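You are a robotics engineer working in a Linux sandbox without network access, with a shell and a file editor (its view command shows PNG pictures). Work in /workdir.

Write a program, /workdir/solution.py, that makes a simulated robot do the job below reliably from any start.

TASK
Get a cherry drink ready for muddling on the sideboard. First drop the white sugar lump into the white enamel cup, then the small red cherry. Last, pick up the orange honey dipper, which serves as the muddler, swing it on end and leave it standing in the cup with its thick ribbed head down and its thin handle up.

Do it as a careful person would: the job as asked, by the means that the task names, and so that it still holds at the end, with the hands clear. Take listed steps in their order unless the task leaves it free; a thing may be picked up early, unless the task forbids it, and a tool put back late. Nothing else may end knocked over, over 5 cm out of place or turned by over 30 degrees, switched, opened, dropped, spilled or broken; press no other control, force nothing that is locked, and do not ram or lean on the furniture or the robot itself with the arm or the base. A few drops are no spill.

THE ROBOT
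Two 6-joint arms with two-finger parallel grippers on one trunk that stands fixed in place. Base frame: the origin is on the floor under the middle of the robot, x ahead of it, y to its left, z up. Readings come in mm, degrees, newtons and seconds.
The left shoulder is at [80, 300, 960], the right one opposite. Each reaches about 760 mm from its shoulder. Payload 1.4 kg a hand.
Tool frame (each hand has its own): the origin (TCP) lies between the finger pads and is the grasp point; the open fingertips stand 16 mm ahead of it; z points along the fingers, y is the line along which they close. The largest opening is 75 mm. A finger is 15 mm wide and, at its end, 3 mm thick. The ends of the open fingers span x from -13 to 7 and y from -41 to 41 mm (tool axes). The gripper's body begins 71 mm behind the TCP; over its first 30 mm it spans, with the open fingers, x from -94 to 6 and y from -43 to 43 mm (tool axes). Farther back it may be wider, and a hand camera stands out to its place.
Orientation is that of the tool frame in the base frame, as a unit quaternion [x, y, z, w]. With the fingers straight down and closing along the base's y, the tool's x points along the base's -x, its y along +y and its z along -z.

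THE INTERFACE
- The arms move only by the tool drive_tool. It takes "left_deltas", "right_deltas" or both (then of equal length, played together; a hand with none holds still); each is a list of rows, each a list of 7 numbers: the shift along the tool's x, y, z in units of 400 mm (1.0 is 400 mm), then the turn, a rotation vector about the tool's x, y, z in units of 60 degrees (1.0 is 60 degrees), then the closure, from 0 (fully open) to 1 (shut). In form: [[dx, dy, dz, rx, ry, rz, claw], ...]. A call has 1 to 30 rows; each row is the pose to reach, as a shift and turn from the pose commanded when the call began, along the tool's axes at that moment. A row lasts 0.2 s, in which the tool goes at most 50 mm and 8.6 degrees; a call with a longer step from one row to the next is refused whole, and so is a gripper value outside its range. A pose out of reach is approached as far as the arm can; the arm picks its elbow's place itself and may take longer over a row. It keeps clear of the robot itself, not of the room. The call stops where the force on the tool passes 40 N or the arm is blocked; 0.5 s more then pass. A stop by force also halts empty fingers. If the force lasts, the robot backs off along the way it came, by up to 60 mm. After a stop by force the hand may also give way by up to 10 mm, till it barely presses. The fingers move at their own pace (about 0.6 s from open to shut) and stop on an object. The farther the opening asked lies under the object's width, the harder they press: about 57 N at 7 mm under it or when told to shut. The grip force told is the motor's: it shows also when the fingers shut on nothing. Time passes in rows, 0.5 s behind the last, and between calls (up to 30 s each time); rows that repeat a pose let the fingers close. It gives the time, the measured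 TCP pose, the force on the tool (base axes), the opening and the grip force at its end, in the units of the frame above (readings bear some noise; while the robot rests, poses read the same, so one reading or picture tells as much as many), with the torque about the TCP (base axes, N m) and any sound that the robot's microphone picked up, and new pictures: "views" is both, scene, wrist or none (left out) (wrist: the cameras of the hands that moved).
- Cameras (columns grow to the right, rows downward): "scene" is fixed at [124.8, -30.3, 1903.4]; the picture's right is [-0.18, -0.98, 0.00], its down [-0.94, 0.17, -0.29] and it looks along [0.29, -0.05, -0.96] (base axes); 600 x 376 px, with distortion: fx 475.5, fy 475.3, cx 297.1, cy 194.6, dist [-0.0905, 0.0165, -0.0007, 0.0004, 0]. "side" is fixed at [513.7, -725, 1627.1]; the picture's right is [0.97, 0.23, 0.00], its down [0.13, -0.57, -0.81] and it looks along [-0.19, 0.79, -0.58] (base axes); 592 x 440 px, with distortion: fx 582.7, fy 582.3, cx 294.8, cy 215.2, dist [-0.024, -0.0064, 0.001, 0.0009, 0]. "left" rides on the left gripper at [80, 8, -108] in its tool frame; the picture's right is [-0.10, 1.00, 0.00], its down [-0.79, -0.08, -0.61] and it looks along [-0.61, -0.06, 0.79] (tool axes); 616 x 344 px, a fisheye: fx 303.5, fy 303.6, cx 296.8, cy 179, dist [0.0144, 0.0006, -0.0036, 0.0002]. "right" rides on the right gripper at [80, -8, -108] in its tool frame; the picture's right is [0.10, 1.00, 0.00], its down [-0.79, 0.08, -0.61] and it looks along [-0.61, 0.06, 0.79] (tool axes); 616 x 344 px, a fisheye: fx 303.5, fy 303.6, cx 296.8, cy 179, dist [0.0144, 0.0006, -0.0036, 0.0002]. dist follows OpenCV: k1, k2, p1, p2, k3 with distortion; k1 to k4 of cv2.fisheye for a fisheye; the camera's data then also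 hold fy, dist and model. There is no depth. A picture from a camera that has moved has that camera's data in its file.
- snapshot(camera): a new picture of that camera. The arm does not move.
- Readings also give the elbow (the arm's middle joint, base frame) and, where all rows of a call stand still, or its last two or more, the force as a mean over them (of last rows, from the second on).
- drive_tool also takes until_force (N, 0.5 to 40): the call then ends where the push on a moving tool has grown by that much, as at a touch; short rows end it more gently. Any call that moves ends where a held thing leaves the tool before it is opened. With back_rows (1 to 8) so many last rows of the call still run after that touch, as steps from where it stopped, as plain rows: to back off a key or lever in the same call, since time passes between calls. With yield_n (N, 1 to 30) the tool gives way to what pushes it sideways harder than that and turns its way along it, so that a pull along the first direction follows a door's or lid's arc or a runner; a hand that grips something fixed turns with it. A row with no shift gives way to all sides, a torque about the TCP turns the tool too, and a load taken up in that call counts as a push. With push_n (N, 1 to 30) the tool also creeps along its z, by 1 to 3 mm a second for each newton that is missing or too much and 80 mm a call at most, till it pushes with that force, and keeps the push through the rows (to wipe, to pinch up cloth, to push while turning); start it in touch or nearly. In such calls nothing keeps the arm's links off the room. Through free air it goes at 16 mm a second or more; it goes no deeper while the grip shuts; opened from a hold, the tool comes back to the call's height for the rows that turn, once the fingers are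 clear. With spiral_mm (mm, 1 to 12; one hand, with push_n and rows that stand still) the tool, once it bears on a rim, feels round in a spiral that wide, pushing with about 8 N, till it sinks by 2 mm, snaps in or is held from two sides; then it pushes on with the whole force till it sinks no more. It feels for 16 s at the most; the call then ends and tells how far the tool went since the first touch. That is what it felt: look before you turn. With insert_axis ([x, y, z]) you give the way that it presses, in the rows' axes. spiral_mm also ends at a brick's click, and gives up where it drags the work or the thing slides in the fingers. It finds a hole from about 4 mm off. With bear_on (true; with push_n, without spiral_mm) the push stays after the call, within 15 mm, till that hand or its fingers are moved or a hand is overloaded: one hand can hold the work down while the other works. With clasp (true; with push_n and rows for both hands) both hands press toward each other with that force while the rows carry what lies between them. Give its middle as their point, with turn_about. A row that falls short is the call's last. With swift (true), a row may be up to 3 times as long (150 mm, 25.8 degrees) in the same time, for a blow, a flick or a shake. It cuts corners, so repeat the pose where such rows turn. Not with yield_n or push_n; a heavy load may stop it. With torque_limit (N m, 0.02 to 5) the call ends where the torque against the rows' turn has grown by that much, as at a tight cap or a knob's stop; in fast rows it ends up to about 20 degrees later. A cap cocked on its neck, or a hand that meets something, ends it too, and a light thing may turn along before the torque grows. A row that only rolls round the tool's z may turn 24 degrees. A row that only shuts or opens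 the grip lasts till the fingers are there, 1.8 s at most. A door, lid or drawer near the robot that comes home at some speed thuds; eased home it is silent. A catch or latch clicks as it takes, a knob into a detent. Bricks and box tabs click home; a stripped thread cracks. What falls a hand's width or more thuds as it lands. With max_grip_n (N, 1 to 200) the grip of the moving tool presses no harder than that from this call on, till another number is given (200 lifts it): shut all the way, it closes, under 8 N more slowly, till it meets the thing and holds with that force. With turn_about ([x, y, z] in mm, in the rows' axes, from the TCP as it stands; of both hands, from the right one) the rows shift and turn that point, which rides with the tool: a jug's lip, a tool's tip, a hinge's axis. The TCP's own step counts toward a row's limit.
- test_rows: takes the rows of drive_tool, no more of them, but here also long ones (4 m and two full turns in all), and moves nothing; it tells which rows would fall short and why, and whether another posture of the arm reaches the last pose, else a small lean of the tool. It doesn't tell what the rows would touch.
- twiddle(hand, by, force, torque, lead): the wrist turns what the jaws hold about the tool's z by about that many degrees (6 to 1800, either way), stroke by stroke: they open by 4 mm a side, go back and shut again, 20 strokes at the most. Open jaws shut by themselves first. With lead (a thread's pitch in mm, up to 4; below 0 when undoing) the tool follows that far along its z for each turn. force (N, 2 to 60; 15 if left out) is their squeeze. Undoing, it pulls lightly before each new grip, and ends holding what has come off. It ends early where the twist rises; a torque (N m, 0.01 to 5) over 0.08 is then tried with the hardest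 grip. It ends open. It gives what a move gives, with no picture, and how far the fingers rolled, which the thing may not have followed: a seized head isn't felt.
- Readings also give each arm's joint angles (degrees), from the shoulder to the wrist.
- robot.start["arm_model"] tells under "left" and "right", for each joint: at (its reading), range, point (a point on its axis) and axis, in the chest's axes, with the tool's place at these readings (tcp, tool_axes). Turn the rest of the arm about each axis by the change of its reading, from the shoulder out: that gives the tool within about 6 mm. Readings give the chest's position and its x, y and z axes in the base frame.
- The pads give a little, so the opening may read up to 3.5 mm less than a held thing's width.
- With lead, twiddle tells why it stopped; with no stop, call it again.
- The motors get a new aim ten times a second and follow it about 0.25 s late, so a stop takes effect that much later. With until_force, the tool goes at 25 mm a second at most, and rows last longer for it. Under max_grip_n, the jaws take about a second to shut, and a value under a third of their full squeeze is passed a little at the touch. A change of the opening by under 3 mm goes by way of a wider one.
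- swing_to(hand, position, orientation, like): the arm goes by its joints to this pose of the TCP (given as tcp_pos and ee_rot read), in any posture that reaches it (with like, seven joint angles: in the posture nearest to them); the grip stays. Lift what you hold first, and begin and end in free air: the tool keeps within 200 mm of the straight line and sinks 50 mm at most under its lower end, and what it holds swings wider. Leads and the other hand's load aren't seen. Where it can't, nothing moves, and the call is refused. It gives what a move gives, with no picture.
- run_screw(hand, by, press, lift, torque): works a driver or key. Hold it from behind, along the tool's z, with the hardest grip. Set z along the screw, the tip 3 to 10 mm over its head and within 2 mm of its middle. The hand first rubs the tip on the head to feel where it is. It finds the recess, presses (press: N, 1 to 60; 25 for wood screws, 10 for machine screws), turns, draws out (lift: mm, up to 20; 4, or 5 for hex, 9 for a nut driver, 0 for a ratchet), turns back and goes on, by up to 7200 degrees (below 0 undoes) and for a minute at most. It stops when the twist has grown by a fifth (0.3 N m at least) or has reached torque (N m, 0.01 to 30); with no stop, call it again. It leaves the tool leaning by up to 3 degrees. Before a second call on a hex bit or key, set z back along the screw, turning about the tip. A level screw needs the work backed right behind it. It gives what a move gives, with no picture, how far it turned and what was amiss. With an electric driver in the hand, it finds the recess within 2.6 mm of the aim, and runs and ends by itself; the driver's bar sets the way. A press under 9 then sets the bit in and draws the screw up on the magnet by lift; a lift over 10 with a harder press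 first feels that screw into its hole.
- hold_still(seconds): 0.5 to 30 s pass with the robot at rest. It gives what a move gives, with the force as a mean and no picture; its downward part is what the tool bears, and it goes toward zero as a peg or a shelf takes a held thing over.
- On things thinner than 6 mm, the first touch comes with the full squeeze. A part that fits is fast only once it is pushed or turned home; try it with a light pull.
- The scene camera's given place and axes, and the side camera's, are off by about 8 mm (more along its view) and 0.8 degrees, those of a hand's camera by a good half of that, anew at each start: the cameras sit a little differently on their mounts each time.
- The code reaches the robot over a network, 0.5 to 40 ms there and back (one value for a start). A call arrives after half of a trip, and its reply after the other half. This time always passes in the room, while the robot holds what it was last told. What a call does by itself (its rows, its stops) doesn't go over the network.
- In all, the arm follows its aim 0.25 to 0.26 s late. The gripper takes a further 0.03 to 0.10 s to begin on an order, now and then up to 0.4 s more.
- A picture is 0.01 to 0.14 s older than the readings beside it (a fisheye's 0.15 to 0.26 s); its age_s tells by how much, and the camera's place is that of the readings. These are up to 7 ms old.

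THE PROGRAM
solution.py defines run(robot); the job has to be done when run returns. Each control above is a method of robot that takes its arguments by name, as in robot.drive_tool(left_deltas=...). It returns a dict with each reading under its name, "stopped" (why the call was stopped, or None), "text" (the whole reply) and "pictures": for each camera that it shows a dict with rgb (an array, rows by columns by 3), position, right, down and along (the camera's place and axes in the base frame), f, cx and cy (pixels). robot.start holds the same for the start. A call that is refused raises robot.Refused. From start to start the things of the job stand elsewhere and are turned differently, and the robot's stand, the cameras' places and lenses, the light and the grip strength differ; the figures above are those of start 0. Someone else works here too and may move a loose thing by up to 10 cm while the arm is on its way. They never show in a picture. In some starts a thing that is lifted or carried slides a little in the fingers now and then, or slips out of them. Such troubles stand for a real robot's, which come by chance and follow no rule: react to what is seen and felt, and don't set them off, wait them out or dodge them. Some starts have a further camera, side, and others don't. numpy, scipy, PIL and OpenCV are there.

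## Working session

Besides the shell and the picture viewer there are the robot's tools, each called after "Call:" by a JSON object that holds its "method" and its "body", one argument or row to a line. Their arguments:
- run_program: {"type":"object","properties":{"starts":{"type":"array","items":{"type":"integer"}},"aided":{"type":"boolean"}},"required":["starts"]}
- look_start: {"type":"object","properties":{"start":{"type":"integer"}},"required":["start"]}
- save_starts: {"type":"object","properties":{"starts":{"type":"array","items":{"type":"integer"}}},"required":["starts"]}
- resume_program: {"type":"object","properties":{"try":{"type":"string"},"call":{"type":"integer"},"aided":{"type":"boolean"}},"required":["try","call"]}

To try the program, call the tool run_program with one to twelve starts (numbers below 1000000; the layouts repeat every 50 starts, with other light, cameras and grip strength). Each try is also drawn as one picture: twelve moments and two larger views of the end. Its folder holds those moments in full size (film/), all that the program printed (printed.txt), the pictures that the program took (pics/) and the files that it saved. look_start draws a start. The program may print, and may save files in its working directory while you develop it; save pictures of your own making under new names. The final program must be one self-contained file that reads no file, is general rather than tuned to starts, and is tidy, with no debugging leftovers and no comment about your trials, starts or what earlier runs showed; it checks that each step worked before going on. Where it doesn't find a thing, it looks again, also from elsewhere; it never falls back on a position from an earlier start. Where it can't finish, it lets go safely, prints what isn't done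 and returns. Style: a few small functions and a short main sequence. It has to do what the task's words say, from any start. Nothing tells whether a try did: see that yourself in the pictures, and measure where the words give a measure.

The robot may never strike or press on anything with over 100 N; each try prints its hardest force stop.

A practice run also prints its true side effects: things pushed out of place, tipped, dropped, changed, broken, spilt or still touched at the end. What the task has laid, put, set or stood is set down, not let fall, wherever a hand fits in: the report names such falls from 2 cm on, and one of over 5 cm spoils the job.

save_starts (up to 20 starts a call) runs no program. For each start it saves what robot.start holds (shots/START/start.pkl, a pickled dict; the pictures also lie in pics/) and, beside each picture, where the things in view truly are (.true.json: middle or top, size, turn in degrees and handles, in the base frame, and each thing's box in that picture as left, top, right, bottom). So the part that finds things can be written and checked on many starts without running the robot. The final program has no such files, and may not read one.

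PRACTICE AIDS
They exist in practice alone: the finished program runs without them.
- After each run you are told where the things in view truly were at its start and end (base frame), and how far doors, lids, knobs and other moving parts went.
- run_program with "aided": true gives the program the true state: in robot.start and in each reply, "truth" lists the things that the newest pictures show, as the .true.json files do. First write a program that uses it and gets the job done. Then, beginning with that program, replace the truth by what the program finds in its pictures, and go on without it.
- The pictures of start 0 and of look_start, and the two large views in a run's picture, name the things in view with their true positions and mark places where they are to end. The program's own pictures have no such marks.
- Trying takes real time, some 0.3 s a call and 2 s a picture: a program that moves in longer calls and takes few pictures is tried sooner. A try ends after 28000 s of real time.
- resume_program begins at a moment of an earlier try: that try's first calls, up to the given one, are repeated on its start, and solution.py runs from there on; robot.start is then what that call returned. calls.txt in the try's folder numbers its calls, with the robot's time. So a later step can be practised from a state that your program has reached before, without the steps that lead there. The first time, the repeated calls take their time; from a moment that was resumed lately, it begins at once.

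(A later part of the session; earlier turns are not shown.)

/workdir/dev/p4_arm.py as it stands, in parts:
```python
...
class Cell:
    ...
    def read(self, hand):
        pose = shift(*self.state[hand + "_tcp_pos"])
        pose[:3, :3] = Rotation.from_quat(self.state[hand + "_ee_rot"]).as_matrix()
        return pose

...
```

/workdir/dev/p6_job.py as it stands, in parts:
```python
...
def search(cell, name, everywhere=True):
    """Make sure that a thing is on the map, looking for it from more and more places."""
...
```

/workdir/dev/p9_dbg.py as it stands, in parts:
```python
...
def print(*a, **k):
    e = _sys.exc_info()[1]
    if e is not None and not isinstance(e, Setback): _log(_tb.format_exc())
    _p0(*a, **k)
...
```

```bash
cd /workdir && grep -nE 'PLAN|SETB|rake|CPU|STOP|SHORT' runs/036_start41/log.txt | grep -vE 'view[0-9]+ (scene|left) [a-z<_]+ T:$|travel<park' | sed -E 's/<draw_nearer|<make_way|<put_in_cup//g; s/side\([^)]*\)//; s/\| [SLR]cup[^|]*//g; s/^[0-9]+://' | uniq | cut -c1-175 | head -90
```

```text
PLAN honey dipper right relay 0 31 cost 8.3 tilt 12 bank 10 (12 49 37 79 3 52)
PLAN honey dipper right relay 0 31 cost 8.4 tilt 16 bank 10 (13 47 40 76 6 52)
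PLAN honey dipper right direct 61 9.4 cost 6.3 tilt -12 bank 25 (-2 32 72 51 -13 89)
SETBACK the honey dipper is not where it was
PLAN honey dipper left direct 61 9.4 cost 10.3 tilt 76 bank 0 (-47 66 22 16 13 3)
SETBACK the honey dipper is not where it was
PLAN honey dipper right relay 0 31 cost 16.3 tilt 8 bank 10 (4 38 55 78 9 94)
PLAN honey dipper right direct 61 9.4 cost 9.2 tilt -12 bank 25 (-2 32 73 50 -12 90)
PLAN honey dipper left direct 61 9.4 cost 3.4 tilt 64 bank 0 (-23 33 70 14 -21 -11)
#245 t351 travel<rake l n17 at (766 20 1035) err (0.3 4.4 6.1 -0.0 0.1 0.9) lead (-1 -3 -0) el23 low 102.5 F (-11 5 -1) w 11.8 49.7  
#246 t352 reach<rake l n4 at (769 13 971) err (-1.7 -0.7 -1.0 0.0 0.2 -0.3) lead (1 -2 1) el23 low 36.7 F (-16 8 2) w 11.8 50.3  
#247 view66 scene look<rake T:hon(792 29 951 130 913)
#251 view68 right look<rake T: | HELD was ang 26.0 grip(-2 -0 -2) foot(293 124 942) | HELD fit ang 13.0 grip(-4 -0 -2) foot(279 137 942)  
SETBACK the honey dipper is not over the cherry
#266 t374 travel<rake l n18 at (771 27 1032) err (3.5 6.2 5.2 -0.5 0.4 1.0) lead (-1 -4 -11) el22 low 99.4 F (7 -2 2) w 11.8 50.6  
#267 t375 reach<rake l n4 at (773 19 963) err (-0.1 1.1 -6.3 0.0 0.6 -0.2) lead (-2 -4 -4) el24 low 31.6 F (6 -2 1) w 11.8 49.9  
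#268 t376 reach<rake l n1 at (773 17 964) err (-0.6 -1.1 -4.1 0.1 0.2 -0.2) lead (-2 -3 -0) el23 low 32.9 F (-7 4 1) w 11.8 50.3  
#269 view73 scene look<rake T:hon(795 34 948 131 910)
#273 view75 right look<rake T: | HELD was ang 25.0 grip(-8 -0 -2) foot(293 124 938) | HELD fit ang 23.0 grip(-8 -0 -0) foot(293 126 938)  | Sche e4.6 s0.63 
#274 t379 reach<rake l n4 at (775 16 944) err (-2.0 -1.0 8.9 -0.4 -1.2 -0.4) lead (1 -2 -9) el21 low 11.7 F (-13 5 2) w 11.8 50.5  
#275 t380 reach<rake l n1 at (778 15 943) err (1.3 -1.2 6.8 -0.1 -0.7 0.1) lead (-1 -1 -16) el17 low 11.3 F (-15 6 3) w 11.8 50.1  
#276 t381 reach<rake l n1 at (778 15 943) err (1.1 -1.2 6.8 -0.2 -1.1 -0.0) lead (-2 0 -23) el17 low 11.5 F (5 -1 3) w 11.8 50.2  
#277 t381 reach<rake l n1 at (779 16 942) err (1.0 0.4 4.2 0.0 -0.6 0.1) lead (-3 -0 -27) el17 low 10.5 F (-15 6 3) w 11.8 50.0  
#279 view76 left rake T:hon(800 31 928 131 890)
#280 t383 rake l n2 at (778 17 942) err (1.5 -0.7 7.4 -0.4 -2.5 0.1) lead (-4 1 -34) el19 low 11.5 F (11 -5 1) w 11.8 49.9  
#282 view77 left rake T:hon(799 31 927 132 890)
#283 t385 rake l n2 at (776 18 942) err (0.3 -0.6 6.8 0.1 -1.7 -0.1) lead (-5 2 -41) el21 low 10.5 F (10 -4 2) w 11.8 49.9  
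#285 view78 left rake T:hon(797 31 927 131 890)
#286 t387 rake l n2 at (775 19 942) err (0.4 -2.0 6.9 0.2 -1.0 -0.3) lead (-6 4 -47) el23 low 9.9 F (8 -2 1) w 11.8 50.4  
#288 view79 left rake T:hon(796 32 927 130 890)
#289 t389 rake l n2 at (770 22 942) err (-1.6 -2.9 7.0 -0.0 -0.7 -0.6) lead (-5 8 -54) el28 low 9.5 F (9 -4 1) w 11.8 49.8  
#291 view80 left rake T:hon(792 34 927 130 890)
#292 t391 rake l n2 at (769 24 941) err (-0.2 -5.0 6.3 -0.2 -0.9 -1.0) lead (-5 13 -60) el30 low 8.9 F (10 -5 2) w 11.8 50.6  
#294 view81 left rake T:hon(790 35 927 131 890)
#295 t394 rake l n3 at (764 28 941) err (-1.2 -5.9 6.4 -0.6 -1.1 -0.9) lead (-5 19 -66) el35 low 9.0 F (11 -6 2) w 11.8 50.4  
#297 view82 left rake T:che(802 72 900 14 886) hon(786 39 927 131 890)
#298 t396 rake l n3 at (761 33 941) err (-0.3 -6.8 6.2 -0.6 -0.7 -0.8) lead (-6 25 -71) el38 low 8.3 F (13 -7 1) w 11.8 50.1  
#300 view83 left rake T:che(799 77 900 14 886) hon(783 44 927 131 890)
#301 t398 rake l n4 at (756 43 940) err (-0.6 -4.2 5.2 -0.6 -0.8 -0.8) lead (-7 30 -75) el43 low 7.4 F (6 -5 3) w 11.8 49.6  
#303 view84 left rake T:che(793 85 900 14 886) hon(778 53 927 131 890)
#304 t400 rake l n3 at (750 55 940) err (-1.0 -0.9 5.0 -0.2 -0.5 -0.2) lead (-8 30 -79) el49 low 7.3 F (9 -6 2) w 11.8 49.5  
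#306 view85 left rake T:che(786 96 900 19 885) hon(773 65 927 131 890)
#307 t403 rake l n3 at (745 63 939) err (0.3 -1.5 4.3 -0.2 -0.7 0.2) lead (-10 31 -83) el52 low 6.7 F (5 -4 4) w 11.8 50.1  
#309 view86 left rake T:che(780 103 900 19 885) hon(768 74 927 131 890)
#310 t405 rake l n3 at (739 75 939) err (0.7 -0.2 3.9 0.3 -0.8 -0.2) lead (-12 31 -86) el57 low 6.7 F (5 -5 3) w 11.8 50.1  
#312 view87 left rake T:che(773 112 900 19 885) hon(762 85 927 131 890)
   SHORT ["left joints allow a turn about the tool's z of: [40.0, -190.0]"] (-18 54 54 -1 12 70) (-19 51 51 -7 13 72) [18.6, 53.8, 0.0, 67.7, -15.6, 79.0, -73.1]
   SHORT ["left joints allow a turn about the tool's z of: [40.0, -190.0]"] (-18 52 52 -3 12 71) (-19 51 51 -7 13 72) [18.7, 51.8, 0.0, 65.7, -18.4, 79.0, -73.1]
#331 t429 travel<rake l n16 at (770 192 1025) err (-1.5 -2.2 -5.5 0.1 1.2 0.1) lead (2 1 2) el24 low 91.2 F (-16 1 -2) w 12.0 49.9  
#332 t430 reach<rake l n4 at (780 193 967) err (-0.0 -0.4 1.1 0.1 -0.5 0.2) lead (2 1 1) el24 low 30.3 F (-12 -0 0) w 12.0 49.6  
#333 view92 scene look<rake T:hon(780 157 957 38 921)
#337 view94 right look<rake T: | HELD was ang 24.0 grip(-14 -0 -1) foot(249 192 944) | HELD fit ang 17.0 grip(-8 -0 1) foot(239 185 945)  | Sche e2.0 s0.65 
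#338 t434 reach<rake l n5 at (780 193 936) err (0.5 -0.8 5.4 -0.2 -0.8 -0.1) lead (2 2 -5) el29 low -0.7 F (9 -1 1) w 12.0 49.8  
#339 t435 reach<rake l n1 at (780 194 935) err (0.3 -0.2 3.4 -0.1 -0.4 -0.2) lead (1 2 -8) el29 low -1.9 F (-8 -1 0) w 12.0 50.2  
#340 t435 reach<rake l n1 at (780 194 935) err (0.5 -0.2 3.3 -0.2 -0.4 -0.1) lead (1 2 -12) el29 low -2.1 F (-10 0 1) w 12.0 50.1  
#341 t436 reach<rake l n1 at (781 194 935) err (0.5 -0.0 2.2 -0.2 -0.2 -0.0) lead (0 2 -14) el28 low -2.4 F (-11 1 2) w 12.0 50.6  
#343 view95 left rake T:hon(781 157 926 38 890)
#344 t438 rake l n1 at (781 193 934) err (2.1 -0.5 3.5 -0.4 -0.8 -0.0) lead (-2 3 -18) el29 low -2.4 F (0 0 1) w 12.0 49.8  
#346 view96 left rake T:hon(782 157 926 38 890)
#347 t440 rake l n2 at (781 194 934) err (3.4 -0.3 3.7 -0.5 -1.3 0.1) lead (-5 3 -21) el30 low -1.8 F (9 -0 1) w 12.0 50.3  
#349 view97 left rake T:hon(782 157 925 38 890)
#350 t442 rake l n2 at (777 194 933) err (2.1 0.7 2.7 -0.5 -0.8 0.1) lead (-7 3 -24) el33 low -3.1 F (-7 0 1) w 12.0 50.3  
#352 view98 left rake T:hon(778 157 925 38 890)
#353 t444 rake l n2 at (771 194 934) err (0.6 0.9 3.5 -0.3 -0.5 0.3) lead (-8 2 -28) el36 low -2.7 F (8 0 2) w 11.9 49.8  
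#355 view99 left rake T:hon(773 159 925 38 890)
#356 t446 rake l n2 at (768 193 934) err (3.0 0.8 3.3 -0.1 -0.5 0.2) lead (-11 1 -30) el38 low -3.1 F (16 -1 2) w 11.9 50.4  
#358 view100 left rake T:hon(770 159 925 38 890)
#359 t448 rake l n2 at (759 193 934) err (-0.1 1.3 3.1 -0.3 -0.3 0.4) lead (-11 0 -33) el44 low -3.4 F (10 -0 2) w 11.8 49.8  
#361 view101 left rake T:che(747 130 900 14 886) hon(761 160 925 38 890)
#362 t450 rake l n2 at (753 193 934) err (1.8 2.1 2.9 -0.2 -0.1 0.3) lead (-13 -2 -35) el47 low -3.8 F (8 -1 1) w 11.8 49.9  
#364 view102 left rake T:che(742 130 900 14 886) hon(756 161 925 38 890)
#365 t452 rake l n3 at (745 193 934) err (2.3 2.8 2.9 -0.1 -0.5 0.2) lead (-16 -4 -38) el51 low -3.6 F (8 -0 2) w 11.9 50.4  
#367 view103 left rake T:che(734 131 900 14 886) hon(748 161 925 38 890)
#368 t454 rake l n3 at (735 191 934) err (1.2 2.3 3.2 0.1 -0.5 0.4) lead (-18 -6 -41) el57 low -3.5 F (13 1 1) w 11.9 49.5  
#370 view104 left rake T:che(724 130 900 14 886) hon(738 160 926 38 890)
#371 t457 rake l n3 at (723 189 933) err (0.8 0.8 2.6 0.1 -0.7 0.3) lead (-19 -7 -42) el62 low -3.9 F (8 1 2) w 11.6 50.0  
#373 view105 left rake T:che(713 129 900 14 886) hon(726 157 926 38 890)
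#374 t459 rake l n3 at (712 186 933) err (2.0 -0.7 2.4 0.1 -0.3 0.1) lead (-21 -6 -44) el66 low -4.3 F (8 1 1) w 11.6 49.9  
#376 view106 left rake T:che(701 128 900 14 886) hon(715 155 926 38 890)
   SHORT ["left joints allow a turn about the tool's z of: [190.0, -40.0]"] (-4 43 57 21 9 -75) (-4 42 54 17 8 -77) [5.5, 43.4, 0.0, 69.9, 6.1, 82.0, 72.1]
PLAN cherry left direct 0 22 cost 2.6 tilt 48 bank 0 (-15 54 39 39 -0 -0)
   SHORT ["left joints allow a turn about the tool's z of: [120.0, -120.0]"] (-15 44 42 43 -0 -0) (-15 47 42 44 -0 -0) [16.7, 43.8, 0.0, 55.5, 28.2, 91.4, -1.7]
PLAN honey dipper left direct 61 9.4 cost 0.0 tilt 68 bank 0 (-27 45 55 15 -25 -11)
SETBACK the honey dipper is not where it was
PLAN honey dipper left direct 61 9.4 cost 0.0 tilt 68 bank 0 (-17 44 56 14 21 9)
CPU 41
```

```bash
cd /workdir && python3 - <<'E'
import re
L=open('runs/036_start41/log.txt').read().split('\n')
for i,l in enumerate(L):
    if 'not where' in l:
        for m in L[i-17:i+1]:
            if re.search('hon\(|lower|PLAN|MISS|NEW|SETB|rise|set_op',m): print(re.sub(r'<draw_nearer|<make_way|<put_in_cup|side\([^)]*\)|\| [SLR]c[uh][pe][^|]*','',m)[:190])
        print()
E
```

```text
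#102 t178 lower<set_down r n5 at (561 -174 915) err (0.1 1.1 3.0 0.2 -0.2 0.2) lead (1 -2 -7) el29 low 0.1 F (7 3 4) w 27.8 37.0  
#103 t179 relax<lower<set_down r n1 at (561 -173 915) err (0.7 -0.3 -4.3 -0.1 0.3 -0.1) lead (-0 -2 -2) el29 low 0.6 F (8 2 2) w 27.8 36.8  
#104 t180 set_opening<let_go<set_down r n1 at (561 -174 915) err (0.4 -1.1 -0.4 0.0 0.2 -0.1) lead (-1 -0 -2) el28 low 2.1 F (-1 -0 -1) w 59.4 0.1  
#105 t181 rise<set_down r n6 at (546 -178 1004) err (0.7 0.9 -12.2 -0.4 1.2 0.0) lead (-1 -1 10) el34 low 87.3 F (3 1 -1) w 59.4 0.0  
#108 view28 scene look<search T:hon(559 -206 906 0 890)
PLAN honey dipper right direct 61 9.4 cost 6.3 tilt -12 bank 25 (-2 32 72 51 -13 89)
PLAN honey dipper right direct 61 9.4 cost 6.3 tilt -12 bank 25 (-2 32 72 51 -13 89)
#120 view33 right look<take_hold<pick_up T:hon(531 -281 906 0 890)
   MISSING {'honey dipper'}
SETBACK the honey dipper is not where it was

#120 view33 right look<take_hold<pick_up T:hon(531 -281 906 0 890)
   MISSING {'honey dipper'}
SETBACK the honey dipper is not where it was
#121 t203 rise<recover r n3 at (540 -248 1006) err (0.5 -0.8 -5.4 -0.3 0.3 -0.5) lead (1 -0 -1) el62 low 93.6 F (-8 2 -3) w 27.4 0.1  
#130 view36 right look<search T:  | Shon e69.1 s0.83 NEW(536 -242) | Lhon e8.5 s0.84 | Rhon e16.3 s0.85 
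PLAN honey dipper left direct 61 9.4 cost 10.3 tilt 76 bank 0 (-47 66 22 16 13 3)
PLAN honey dipper left direct 61 9.4 cost 10.3 tilt 76 bank 0 (-47 66 22 16 13 3)
SETBACK the honey dipper is not where it was

#450 t532 set_opening<let_go<drop_in l n1 at (527 -55 968) err (-0.2 0.7 -1.0 0.2 0.2 -0.0) lead (2 -0 10) el45 low 62.1 F (-2 0 -2) w 32.6 0.1  
#452 t534 rise<recover l n3 at (524 -54 1061) err (-1.6 -0.0 5.6 -0.2 -0.5 -0.1) lead (2 1 -5) el23 low 155.9 F (-7 6 -5) w 32.6 0.1  
   MISSING {'cherry'}
PLAN honey dipper left direct 61 9.4 cost 0.0 tilt 68 bank 0 (-27 45 55 15 -25 -11)
PLAN honey dipper left direct 61 9.4 cost 0.0 tilt 68 bank 0 (-27 45 55 15 -25 -11)
SETBACK the honey dipper is not where it was
<stdin>:6: SyntaxWarning: invalid escape sequence '\('
```

```bash
cd /workdir && wc -l dev/p*.py
```

```text
  202 dev/p1_geo.py
  299 dev/p2_see.py
   68 dev/p3_map.py
  215 dev/p4_arm.py
  313 dev/p5_plan.py
  366 dev/p6_job.py
   82 dev/p9_dbg.py
 1545 total
```

```bash
cd /workdir && cat dev/p6_job.py
```

```text
# ---------------------------------------------------------------- the job

def park(cell, hand, watched=None):
    """Take a hand out of the way, to watch a pose or the cup; with a load it stays low over the sideboard."""
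    sight = (cell.map.pose(CUP) if watched is None else watched)[:3, 3] - home(hand)
    dip = np.degrees(np.arctan2(-sight[2] - 130, np.linalg.norm(sight[:2]) + 35))
    pose = shift(*home(hand)) @ attitude(np.clip(heading(sight), -55, 55), 68 - dip) @ WRIST_TO_TCP
    if cell.holds(hand):
        pose = viewpoint(hand, np.array([cell.front + 150, 220 * SIDE[hand], TABLE]), -25 * SIDE[hand])
    if separation(cell.pose(hand), pose) > 16:
        cell.opening[hand] = 75 * (not cell.holds(hand))
        cell.travel(hand, pose)


def viewpoint(hand, point, swing=0, tilt=25, aside=0):
    """A pose from which a hand's camera sees a point on the sideboard."""
    bearing, back = heading(point - arm_base(hand)) + swing, 25 + tilt + max(beyond_span(point) - 40, 0)
    pose = shift(*point[:2], 1005) @ turn("z", bearing) @ shift(-back, aside) @ attitude(0, tilt)
    return within_reach(hand, pose)


def calibrate(cell, hand):
    """Find how a hand's camera sits, from its fingertips against the wall."""
    offsets, cell.opening[hand] = [], 75
    for yaw, z in ((15, 1050), (30, 1070), (0, 1080), (40, 1100), (20, 1120)):
        cell.travel(hand, shift(430, 230 * SIDE[hand], z) @ attitude(-yaw * SIDE[hand], 58))
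        tips = (FINGERTIP + [0, cell.width(hand) / 2, 0]) * [[1, 1, 1], [1, -1, 1]]
        offset = fingertip_offset(cell.view(hand)[0], apply(cell.pose(hand), tips))
        if offset is not None:
            offsets.append(offset @ cell.pose(hand)[:3, :3])
            if any(np.linalg.norm(offsets[-1] - other) < 1.5 for other in offsets[:-1]):
                break
    cell.camera_offset[hand] = offsets[-1] if offsets else np.zeros(3)


def bring_in(cell, hand):
    """Let the other hand watch, and let the map learn this arm's errors from a few viewpoints."""
    park(cell, OTHER[hand])
    if hand not in cell.learnt:
        middle = np.mean([cell.map.pose(name)[:3, 3] for name in cell.map.resting] or [(550, 0, TABLE)], axis=0)
        for swing, tilt in ((0, 30), (-35, 10), (35, 20)):
            cell.travel(hand, viewpoint(hand, middle, swing * SIDE[hand], tilt) @ shift(z=-20))
            cell.look(hand)
            cell.edges.append(front_edge(cell.views[hand]))
        cell.front = np.clip(np.median(cell.edges), WORK_AREA[0, 0], cell.map.pose(CUP)[0, 3] - 20)
        cell.learnt.add(hand)
        for name in SHAPES:
            if cell.map.pose(name)[0, 3] < cell.front - 25:
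                cell.forget(name)


def look_at(cell, point):
    hand = HANDS[int(point[1] < 0)]
    bring_in(cell, hand)
    cell.travel(hand, viewpoint(hand, point, tilt=10, aside=65 * SIDE[hand] * cell.holds(hand)))
    return cell.look(hand)


def is_found(cell, name, confirmed):
    """Whether a thing has been found. What only one picture has shown is checked from close by."""
    place = cell.map.pose(name)[:3, 3]
    if name not in confirmed | cell.missing and name not in look_at(cell, place):
        cell.forget(name)
    return name not in cell.missing


def search(cell, name, everywhere=True):
    """Make sure that a thing is on the map, looking for it from more and more places."""
    if name not in cell.missing:
        return True
    for hand in HANDS:
        park(cell, hand)
    if is_found(cell, name, cell.look("scene", *HANDS)):
        return True
    spots = ((130, 200), (330, 220), (330, 20), (130, 20))
    places = [(cell.front + x, y * side, TABLE) for side in (1, -1) for x, y in spots]
    return everywhere and any(is_found(cell, name, look_at(cell, place)) for place in np.array(places))


def followed(cell, name, grip):
    """A grip, shifted along with the thing since it was planned."""
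    pose = cell.map.pose(name)
    slip = (pose - grip.thing)[:3] @ [0, 0, grip.site.along, 1]
    turned = abs(length_axis(name, pose) @ length_axis(name, grip.thing)) < 0.96
    if name in cell.missing or np.linalg.norm(slip) > 15 or turned:
        raise Setback(f"the {name} is not where it was")
    goal = shift(*slip) @ grip.pose
    if np.isinf(approach(grip.hand, obstacles(cell, name), goal, grip.site.opening)):
        raise Setback(f"the way to the {name} is no longer clear")
    return grip._replace(pose=goal, thing=pose)


def take_hold(cell, name):
    """Come down on a thing while keeping it in sight, and close the fingers."""
    bring_in(cell, choose_grip(cell, name).hand)
    plan = choose_grip(cell, name)
    hand, site = plan.hand, plan.site
    bring_in(cell, hand)
    cell.tried.append(plan)
    cell.opening[hand] = site.opening
    cell.travel(hand, raised(hand, plan.pose, HOVER))
    confirmed = cell.look("scene", hand)
    for height in (48, 20, 8):
        cell.reach(hand, raised(hand, followed(cell, name, plan).pose, height), 3 + height / 12)
        confirmed |= cell.look(hand)
        if name not in confirmed:
            cell.missing.add(name)
    grip = followed(cell, name, plan)
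    cell.reach(hand, grip.pose, 2)
    cell.set_opening(hand, 0, max_grip_n=site.force)
    return grip


def pick_up(cell, name):
    grip = take_hold(cell, name)
    if not cell.grips(grip.hand, grip.site):
        raise Setback(f"the fingers missed the {name}")
    cell.load = Load(grip.hand, name, np.linalg.inv(grip.pose) @ grip.thing, grip)
    del cell.map.resting[name]
    cell.in_cup.pop(name, None)
    cell.rise(grip.hand)


def make_way(cell, name):
    """Take a closer look at a thing that no hand can get at and, if that helps, slide the cup a little aside."""
    look_at(cell, cell.map.pose(name)[:3, 3])
    if cell.missing & {name, CUP} or np.isfinite(best_grip(cell, name).cost):
        return None
    if name != DIPPER and beyond_span(cell.map.pose(name)[:3, 3]) > 10:
        cell.too_far = name
        near = persist(draw_nearer, cell, name)
        cell.too_far = None
        return None if near else False
    if cell.cup_home is None:
        cell.cup_home = cell.map.pose(CUP)
    place = best_cup_place(cell, name)
    if place is None:
        return False
    grip = take_hold(cell, CUP)
    cell.reach(grip.hand, shift(*place - grip.thing[:3, 3]) @ cell.pose(grip.hand), 4, 5)
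    cell.relax(grip.hand)
    cell.set_opening(grip.hand, grip.site.opening)
    cell.map.put(CUP, shift(*place), 8)
    cell.rise(grip.hand)
    return None


def unload(cell, on_purpose):
    """Note that the load has left the fingers; near the cup, it may have gone in."""
    hand, name, held, _ = cell.load
    if np.linalg.norm((cell.pose(hand) @ held - cell.map.pose(CUP))[:2, 3]) < (30 if on_purpose else 120):
        cell.in_cup[name] = on_purpose
    cell.load = None
    cell.forget(name)


def let_go(cell, opening):
    hand = cell.load.hand
    unload(cell, True)
    cell.set_opening(hand, opening)


def carry_to_place(cell):
    """Take the load over a handier place or, failing that, its old one. Gives the hand's pose and the load's there."""
    hand, name, _, grip = cell.load
    for _ in range(3):
        held, (cost, goal) = cell.load.pose, best_place(cell)
        if np.isinf(cost):
            break
        park(cell, OTHER[hand], shift(z=30) @ goal)
        cell.travel(hand, raised(hand, goal, HOVER))
        cell.look("scene", *HANDS)
        clear = np.isfinite(approach(hand, obstacles(cell, name), goal, grip.site.opening))
        if clear and separation(held, cell.load.pose) < 25:
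            return goal, goal @ held
    cell.travel(hand, raised(hand, grip.pose, HOVER))
    return grip.pose, grip.thing


def set_down(cell):
    hand, name, _, grip = cell.load
    goal, rest = carry_to_place(cell)
    for height in (45, 22):
        cell.reach(hand, within_reach(hand, shift(z=height) @ goal), 6)
    cell.lower(hand, shift(z=-3) @ goal)
    let_go(cell, grip.site.opening)
    cell.map.put(name, rest, 10)
    cell.rise(hand)


def sight_cup(cell, tilt):
    hand, cup = cell.load.hand, cell.map.pose(CUP)[:3, 3]
    bring_in(cell, hand)
    cell.travel(hand, viewpoint(hand, cup, tilt=tilt, aside=-65 * np.sign(cup[1])))
    check_cup(cell, cup, "scene")
    return cell.map.pose(CUP)[:3, 3]


def check_cup(cell, place, *cameras):
    confirmed = cell.look(*cameras, cell.load.hand, OTHER[cell.load.hand])
    if CUP not in confirmed or np.linalg.norm(cell.map.pose(CUP)[:3, 3] - place) > 15:
        cell.missing.add(CUP)
        raise Setback("the cup is not where it was")


def drop_in(cell):
    hand, cup = cell.load.hand, sight_cup(cell, 25)
    opening = cell.width(hand) + 10
    cost, goal = best_drop(cell, hand, cell.load.name, opening)
    if np.isinf(cost):
        return set_down(cell)
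    cell.travel(hand, over_rim(goal))
    cell.reach(hand, over_rim(goal), 6)
    check_cup(cell, cup)
    goal = shift(*cell.map.pose(CUP)[:3, 3] - cup) @ goal
    cell.reach(hand, over_rim(goal), 4)
    cell.reach(hand, goal, 4, 10)
    let_go(cell, opening)
    cell.reach(hand, over_rim(goal), 12, 10)


def stand_in(cell):
    hand, cup = cell.load.hand, sight_cup(cell, 35)
    for attempt in range(5):
        (cost,), (goal,) = best_stands(cell, hand, cell.load.pose[None])
        if np.isinf(cost):
            return set_down(cell)
        gate = shift(z=RIM + 16 - FLOOR) @ goal
        if attempt and separation(cell.pose(hand), gate) < 12:
            break
        cell.travel(hand, gate)
        cell.reach(hand, gate, 5)
        check_cup(cell, cup)
    else:
        raise Setback("the honey dipper does not stay put in the fingers")
    cell.reach(hand, gate, 4)
    beside = shift(*-14 * cell.cherry_side) @ goal
    cell.reach(hand, shift(z=44) @ goal, 7, 10)
    cell.reach(hand, shift(z=36) @ beside, 5, 6)
    cell.lower(hand, beside)
    let_go(cell, 50)
    cell.follow(hand, line(cell.pose(hand), within_reach(hand, shift(z=35) @ cell.pose(hand) @ shift(z=-45)), 10))


def rake(cell):
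    """Lay the head of the dipper behind the far thing, and draw it a stroke nearer."""
    (hand, _, held, _), name, thing = cell.load, cell.too_far, cell.map.pose(cell.too_far)
    (cost,), (goal,) = best_rakes(cell, hand, held[None])
    if np.isinf(cost):
        return set_down(cell)
    park(cell, OTHER[hand], thing)
    cell.travel(hand, goal)
    cell.reach(hand, within_reach(hand, shift(z=35) @ goal), 6)
    cell.look("scene", *HANDS)
    moved = (cell.map.pose(name) - thing)[:3, 3]
    if name in cell.missing or np.linalg.norm(moved) > 15 or separation(held, cell.load.pose) > 15:
        raise Setback(f"the honey dipper is not over the {name}")
    goal, way = shift(*moved) @ goal, raking_way(hand, goal @ held)
    cell.reach(hand, goal, 3, 8)
    cell.view(hand)
    for distance in np.linspace(0, 1, 12)[1:] ** 2 * STROKE:
        cell.follow(hand, line(cell.pose(hand), shift(*distance * way) @ goal, 5))
        cell.view(hand)
    cell.forget(name)


def draw_nearer(cell, name):
    """Take a far thing one stage nearer, with the dipper as a rake. Gives True once it is near enough."""
    if not search(cell, name):
        return False
    if beyond_span(cell.map.pose(name)[:3, 3]) < 0:
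        return True
    if not cell.load:
        if not search(cell, DIPPER):
            return False
        pick_up(cell, DIPPER)
    return rake(cell) if on_end(DIPPER, cell.load.grip.thing) else set_down(cell)


def is_in_cup(cell, name):
    """Check that what went down at the cup lies nowhere else, and that the dipper's handle shows above it."""
    if name not in cell.in_cup or search(cell, name, everywhere=not cell.in_cup[name]):
        return False
    if CUP in cell.missing:
        raise Setback("the cup is not where it was")
    if name == DIPPER:
        for hand in HANDS:
            park(cell, hand)
        above = [apply(cell.map.pose(CUP), ABOVE_CUP)]
        if any((orange_within(cell.view(hand)[0], above) > 0).sum() < 10 for hand in HANDS):
            return False
    cell.missing.discard(name)
    return True


def recover(cell):
    """See what is still held, and lift the hands clear."""
    if cell.load:
        cell.call("hold_still", seconds=1.5)
        if not cell.grips(cell.load.hand, cell.load.grip.site):
            unload(cell, False)
    for hand in HANDS:
        if cell.opening[hand] == 0 and not cell.holds(hand):
            cell.set_opening(hand, cell.width(hand) + 15)
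        cell.rise(hand)


def persist(step, cell, *arguments):
    """Repeat a step, each time from a safe state, until it tells whether it has succeeded."""
    for _ in range(20):
        try:
            recover(cell)
            outcome = step(cell, *arguments)
            if outcome is not None:
                return outcome
        except (Setback, ValueError) as setback:
            print(f"Trying again: {setback}.")
    return False


def get_ready(cell):
    for hand in HANDS:
        calibrate(cell, hand)
    return True


def put_in_cup(cell, name):
    """Take a thing one stage nearer to the cup. Gives True once it is in, False if it cannot be done."""
    if not search(cell, CUP):
        return False
    if is_in_cup(cell, name):
        return True
    if not cell.load:
        if not search(cell, name):
            return False
        if np.isinf(best_grip(cell, name).cost):
            return make_way(cell, name)
        pick_up(cell, name)
    if cell.load.name != name or not cell.load.grip.direct:
        set_down(cell)
    elif name == DIPPER:
        stand_in(cell)
    else:
        drop_in(cell)
    return None


def stand_back(cell):
    """Set down whatever is still held, and take the hands away."""
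    if cell.load:
        set_down(cell)
    for hand in HANDS:
        park(cell, hand)
    return True


def run(robot):
    cell = Cell(robot)
    persist(get_ready, cell)
    for name in (SUGAR, CHERRY, DIPPER):
        if not persist(put_in_cup, cell, name):
            print(f"Not done: the {name} is not in the cup.")
            break
    persist(stand_back, cell)
```

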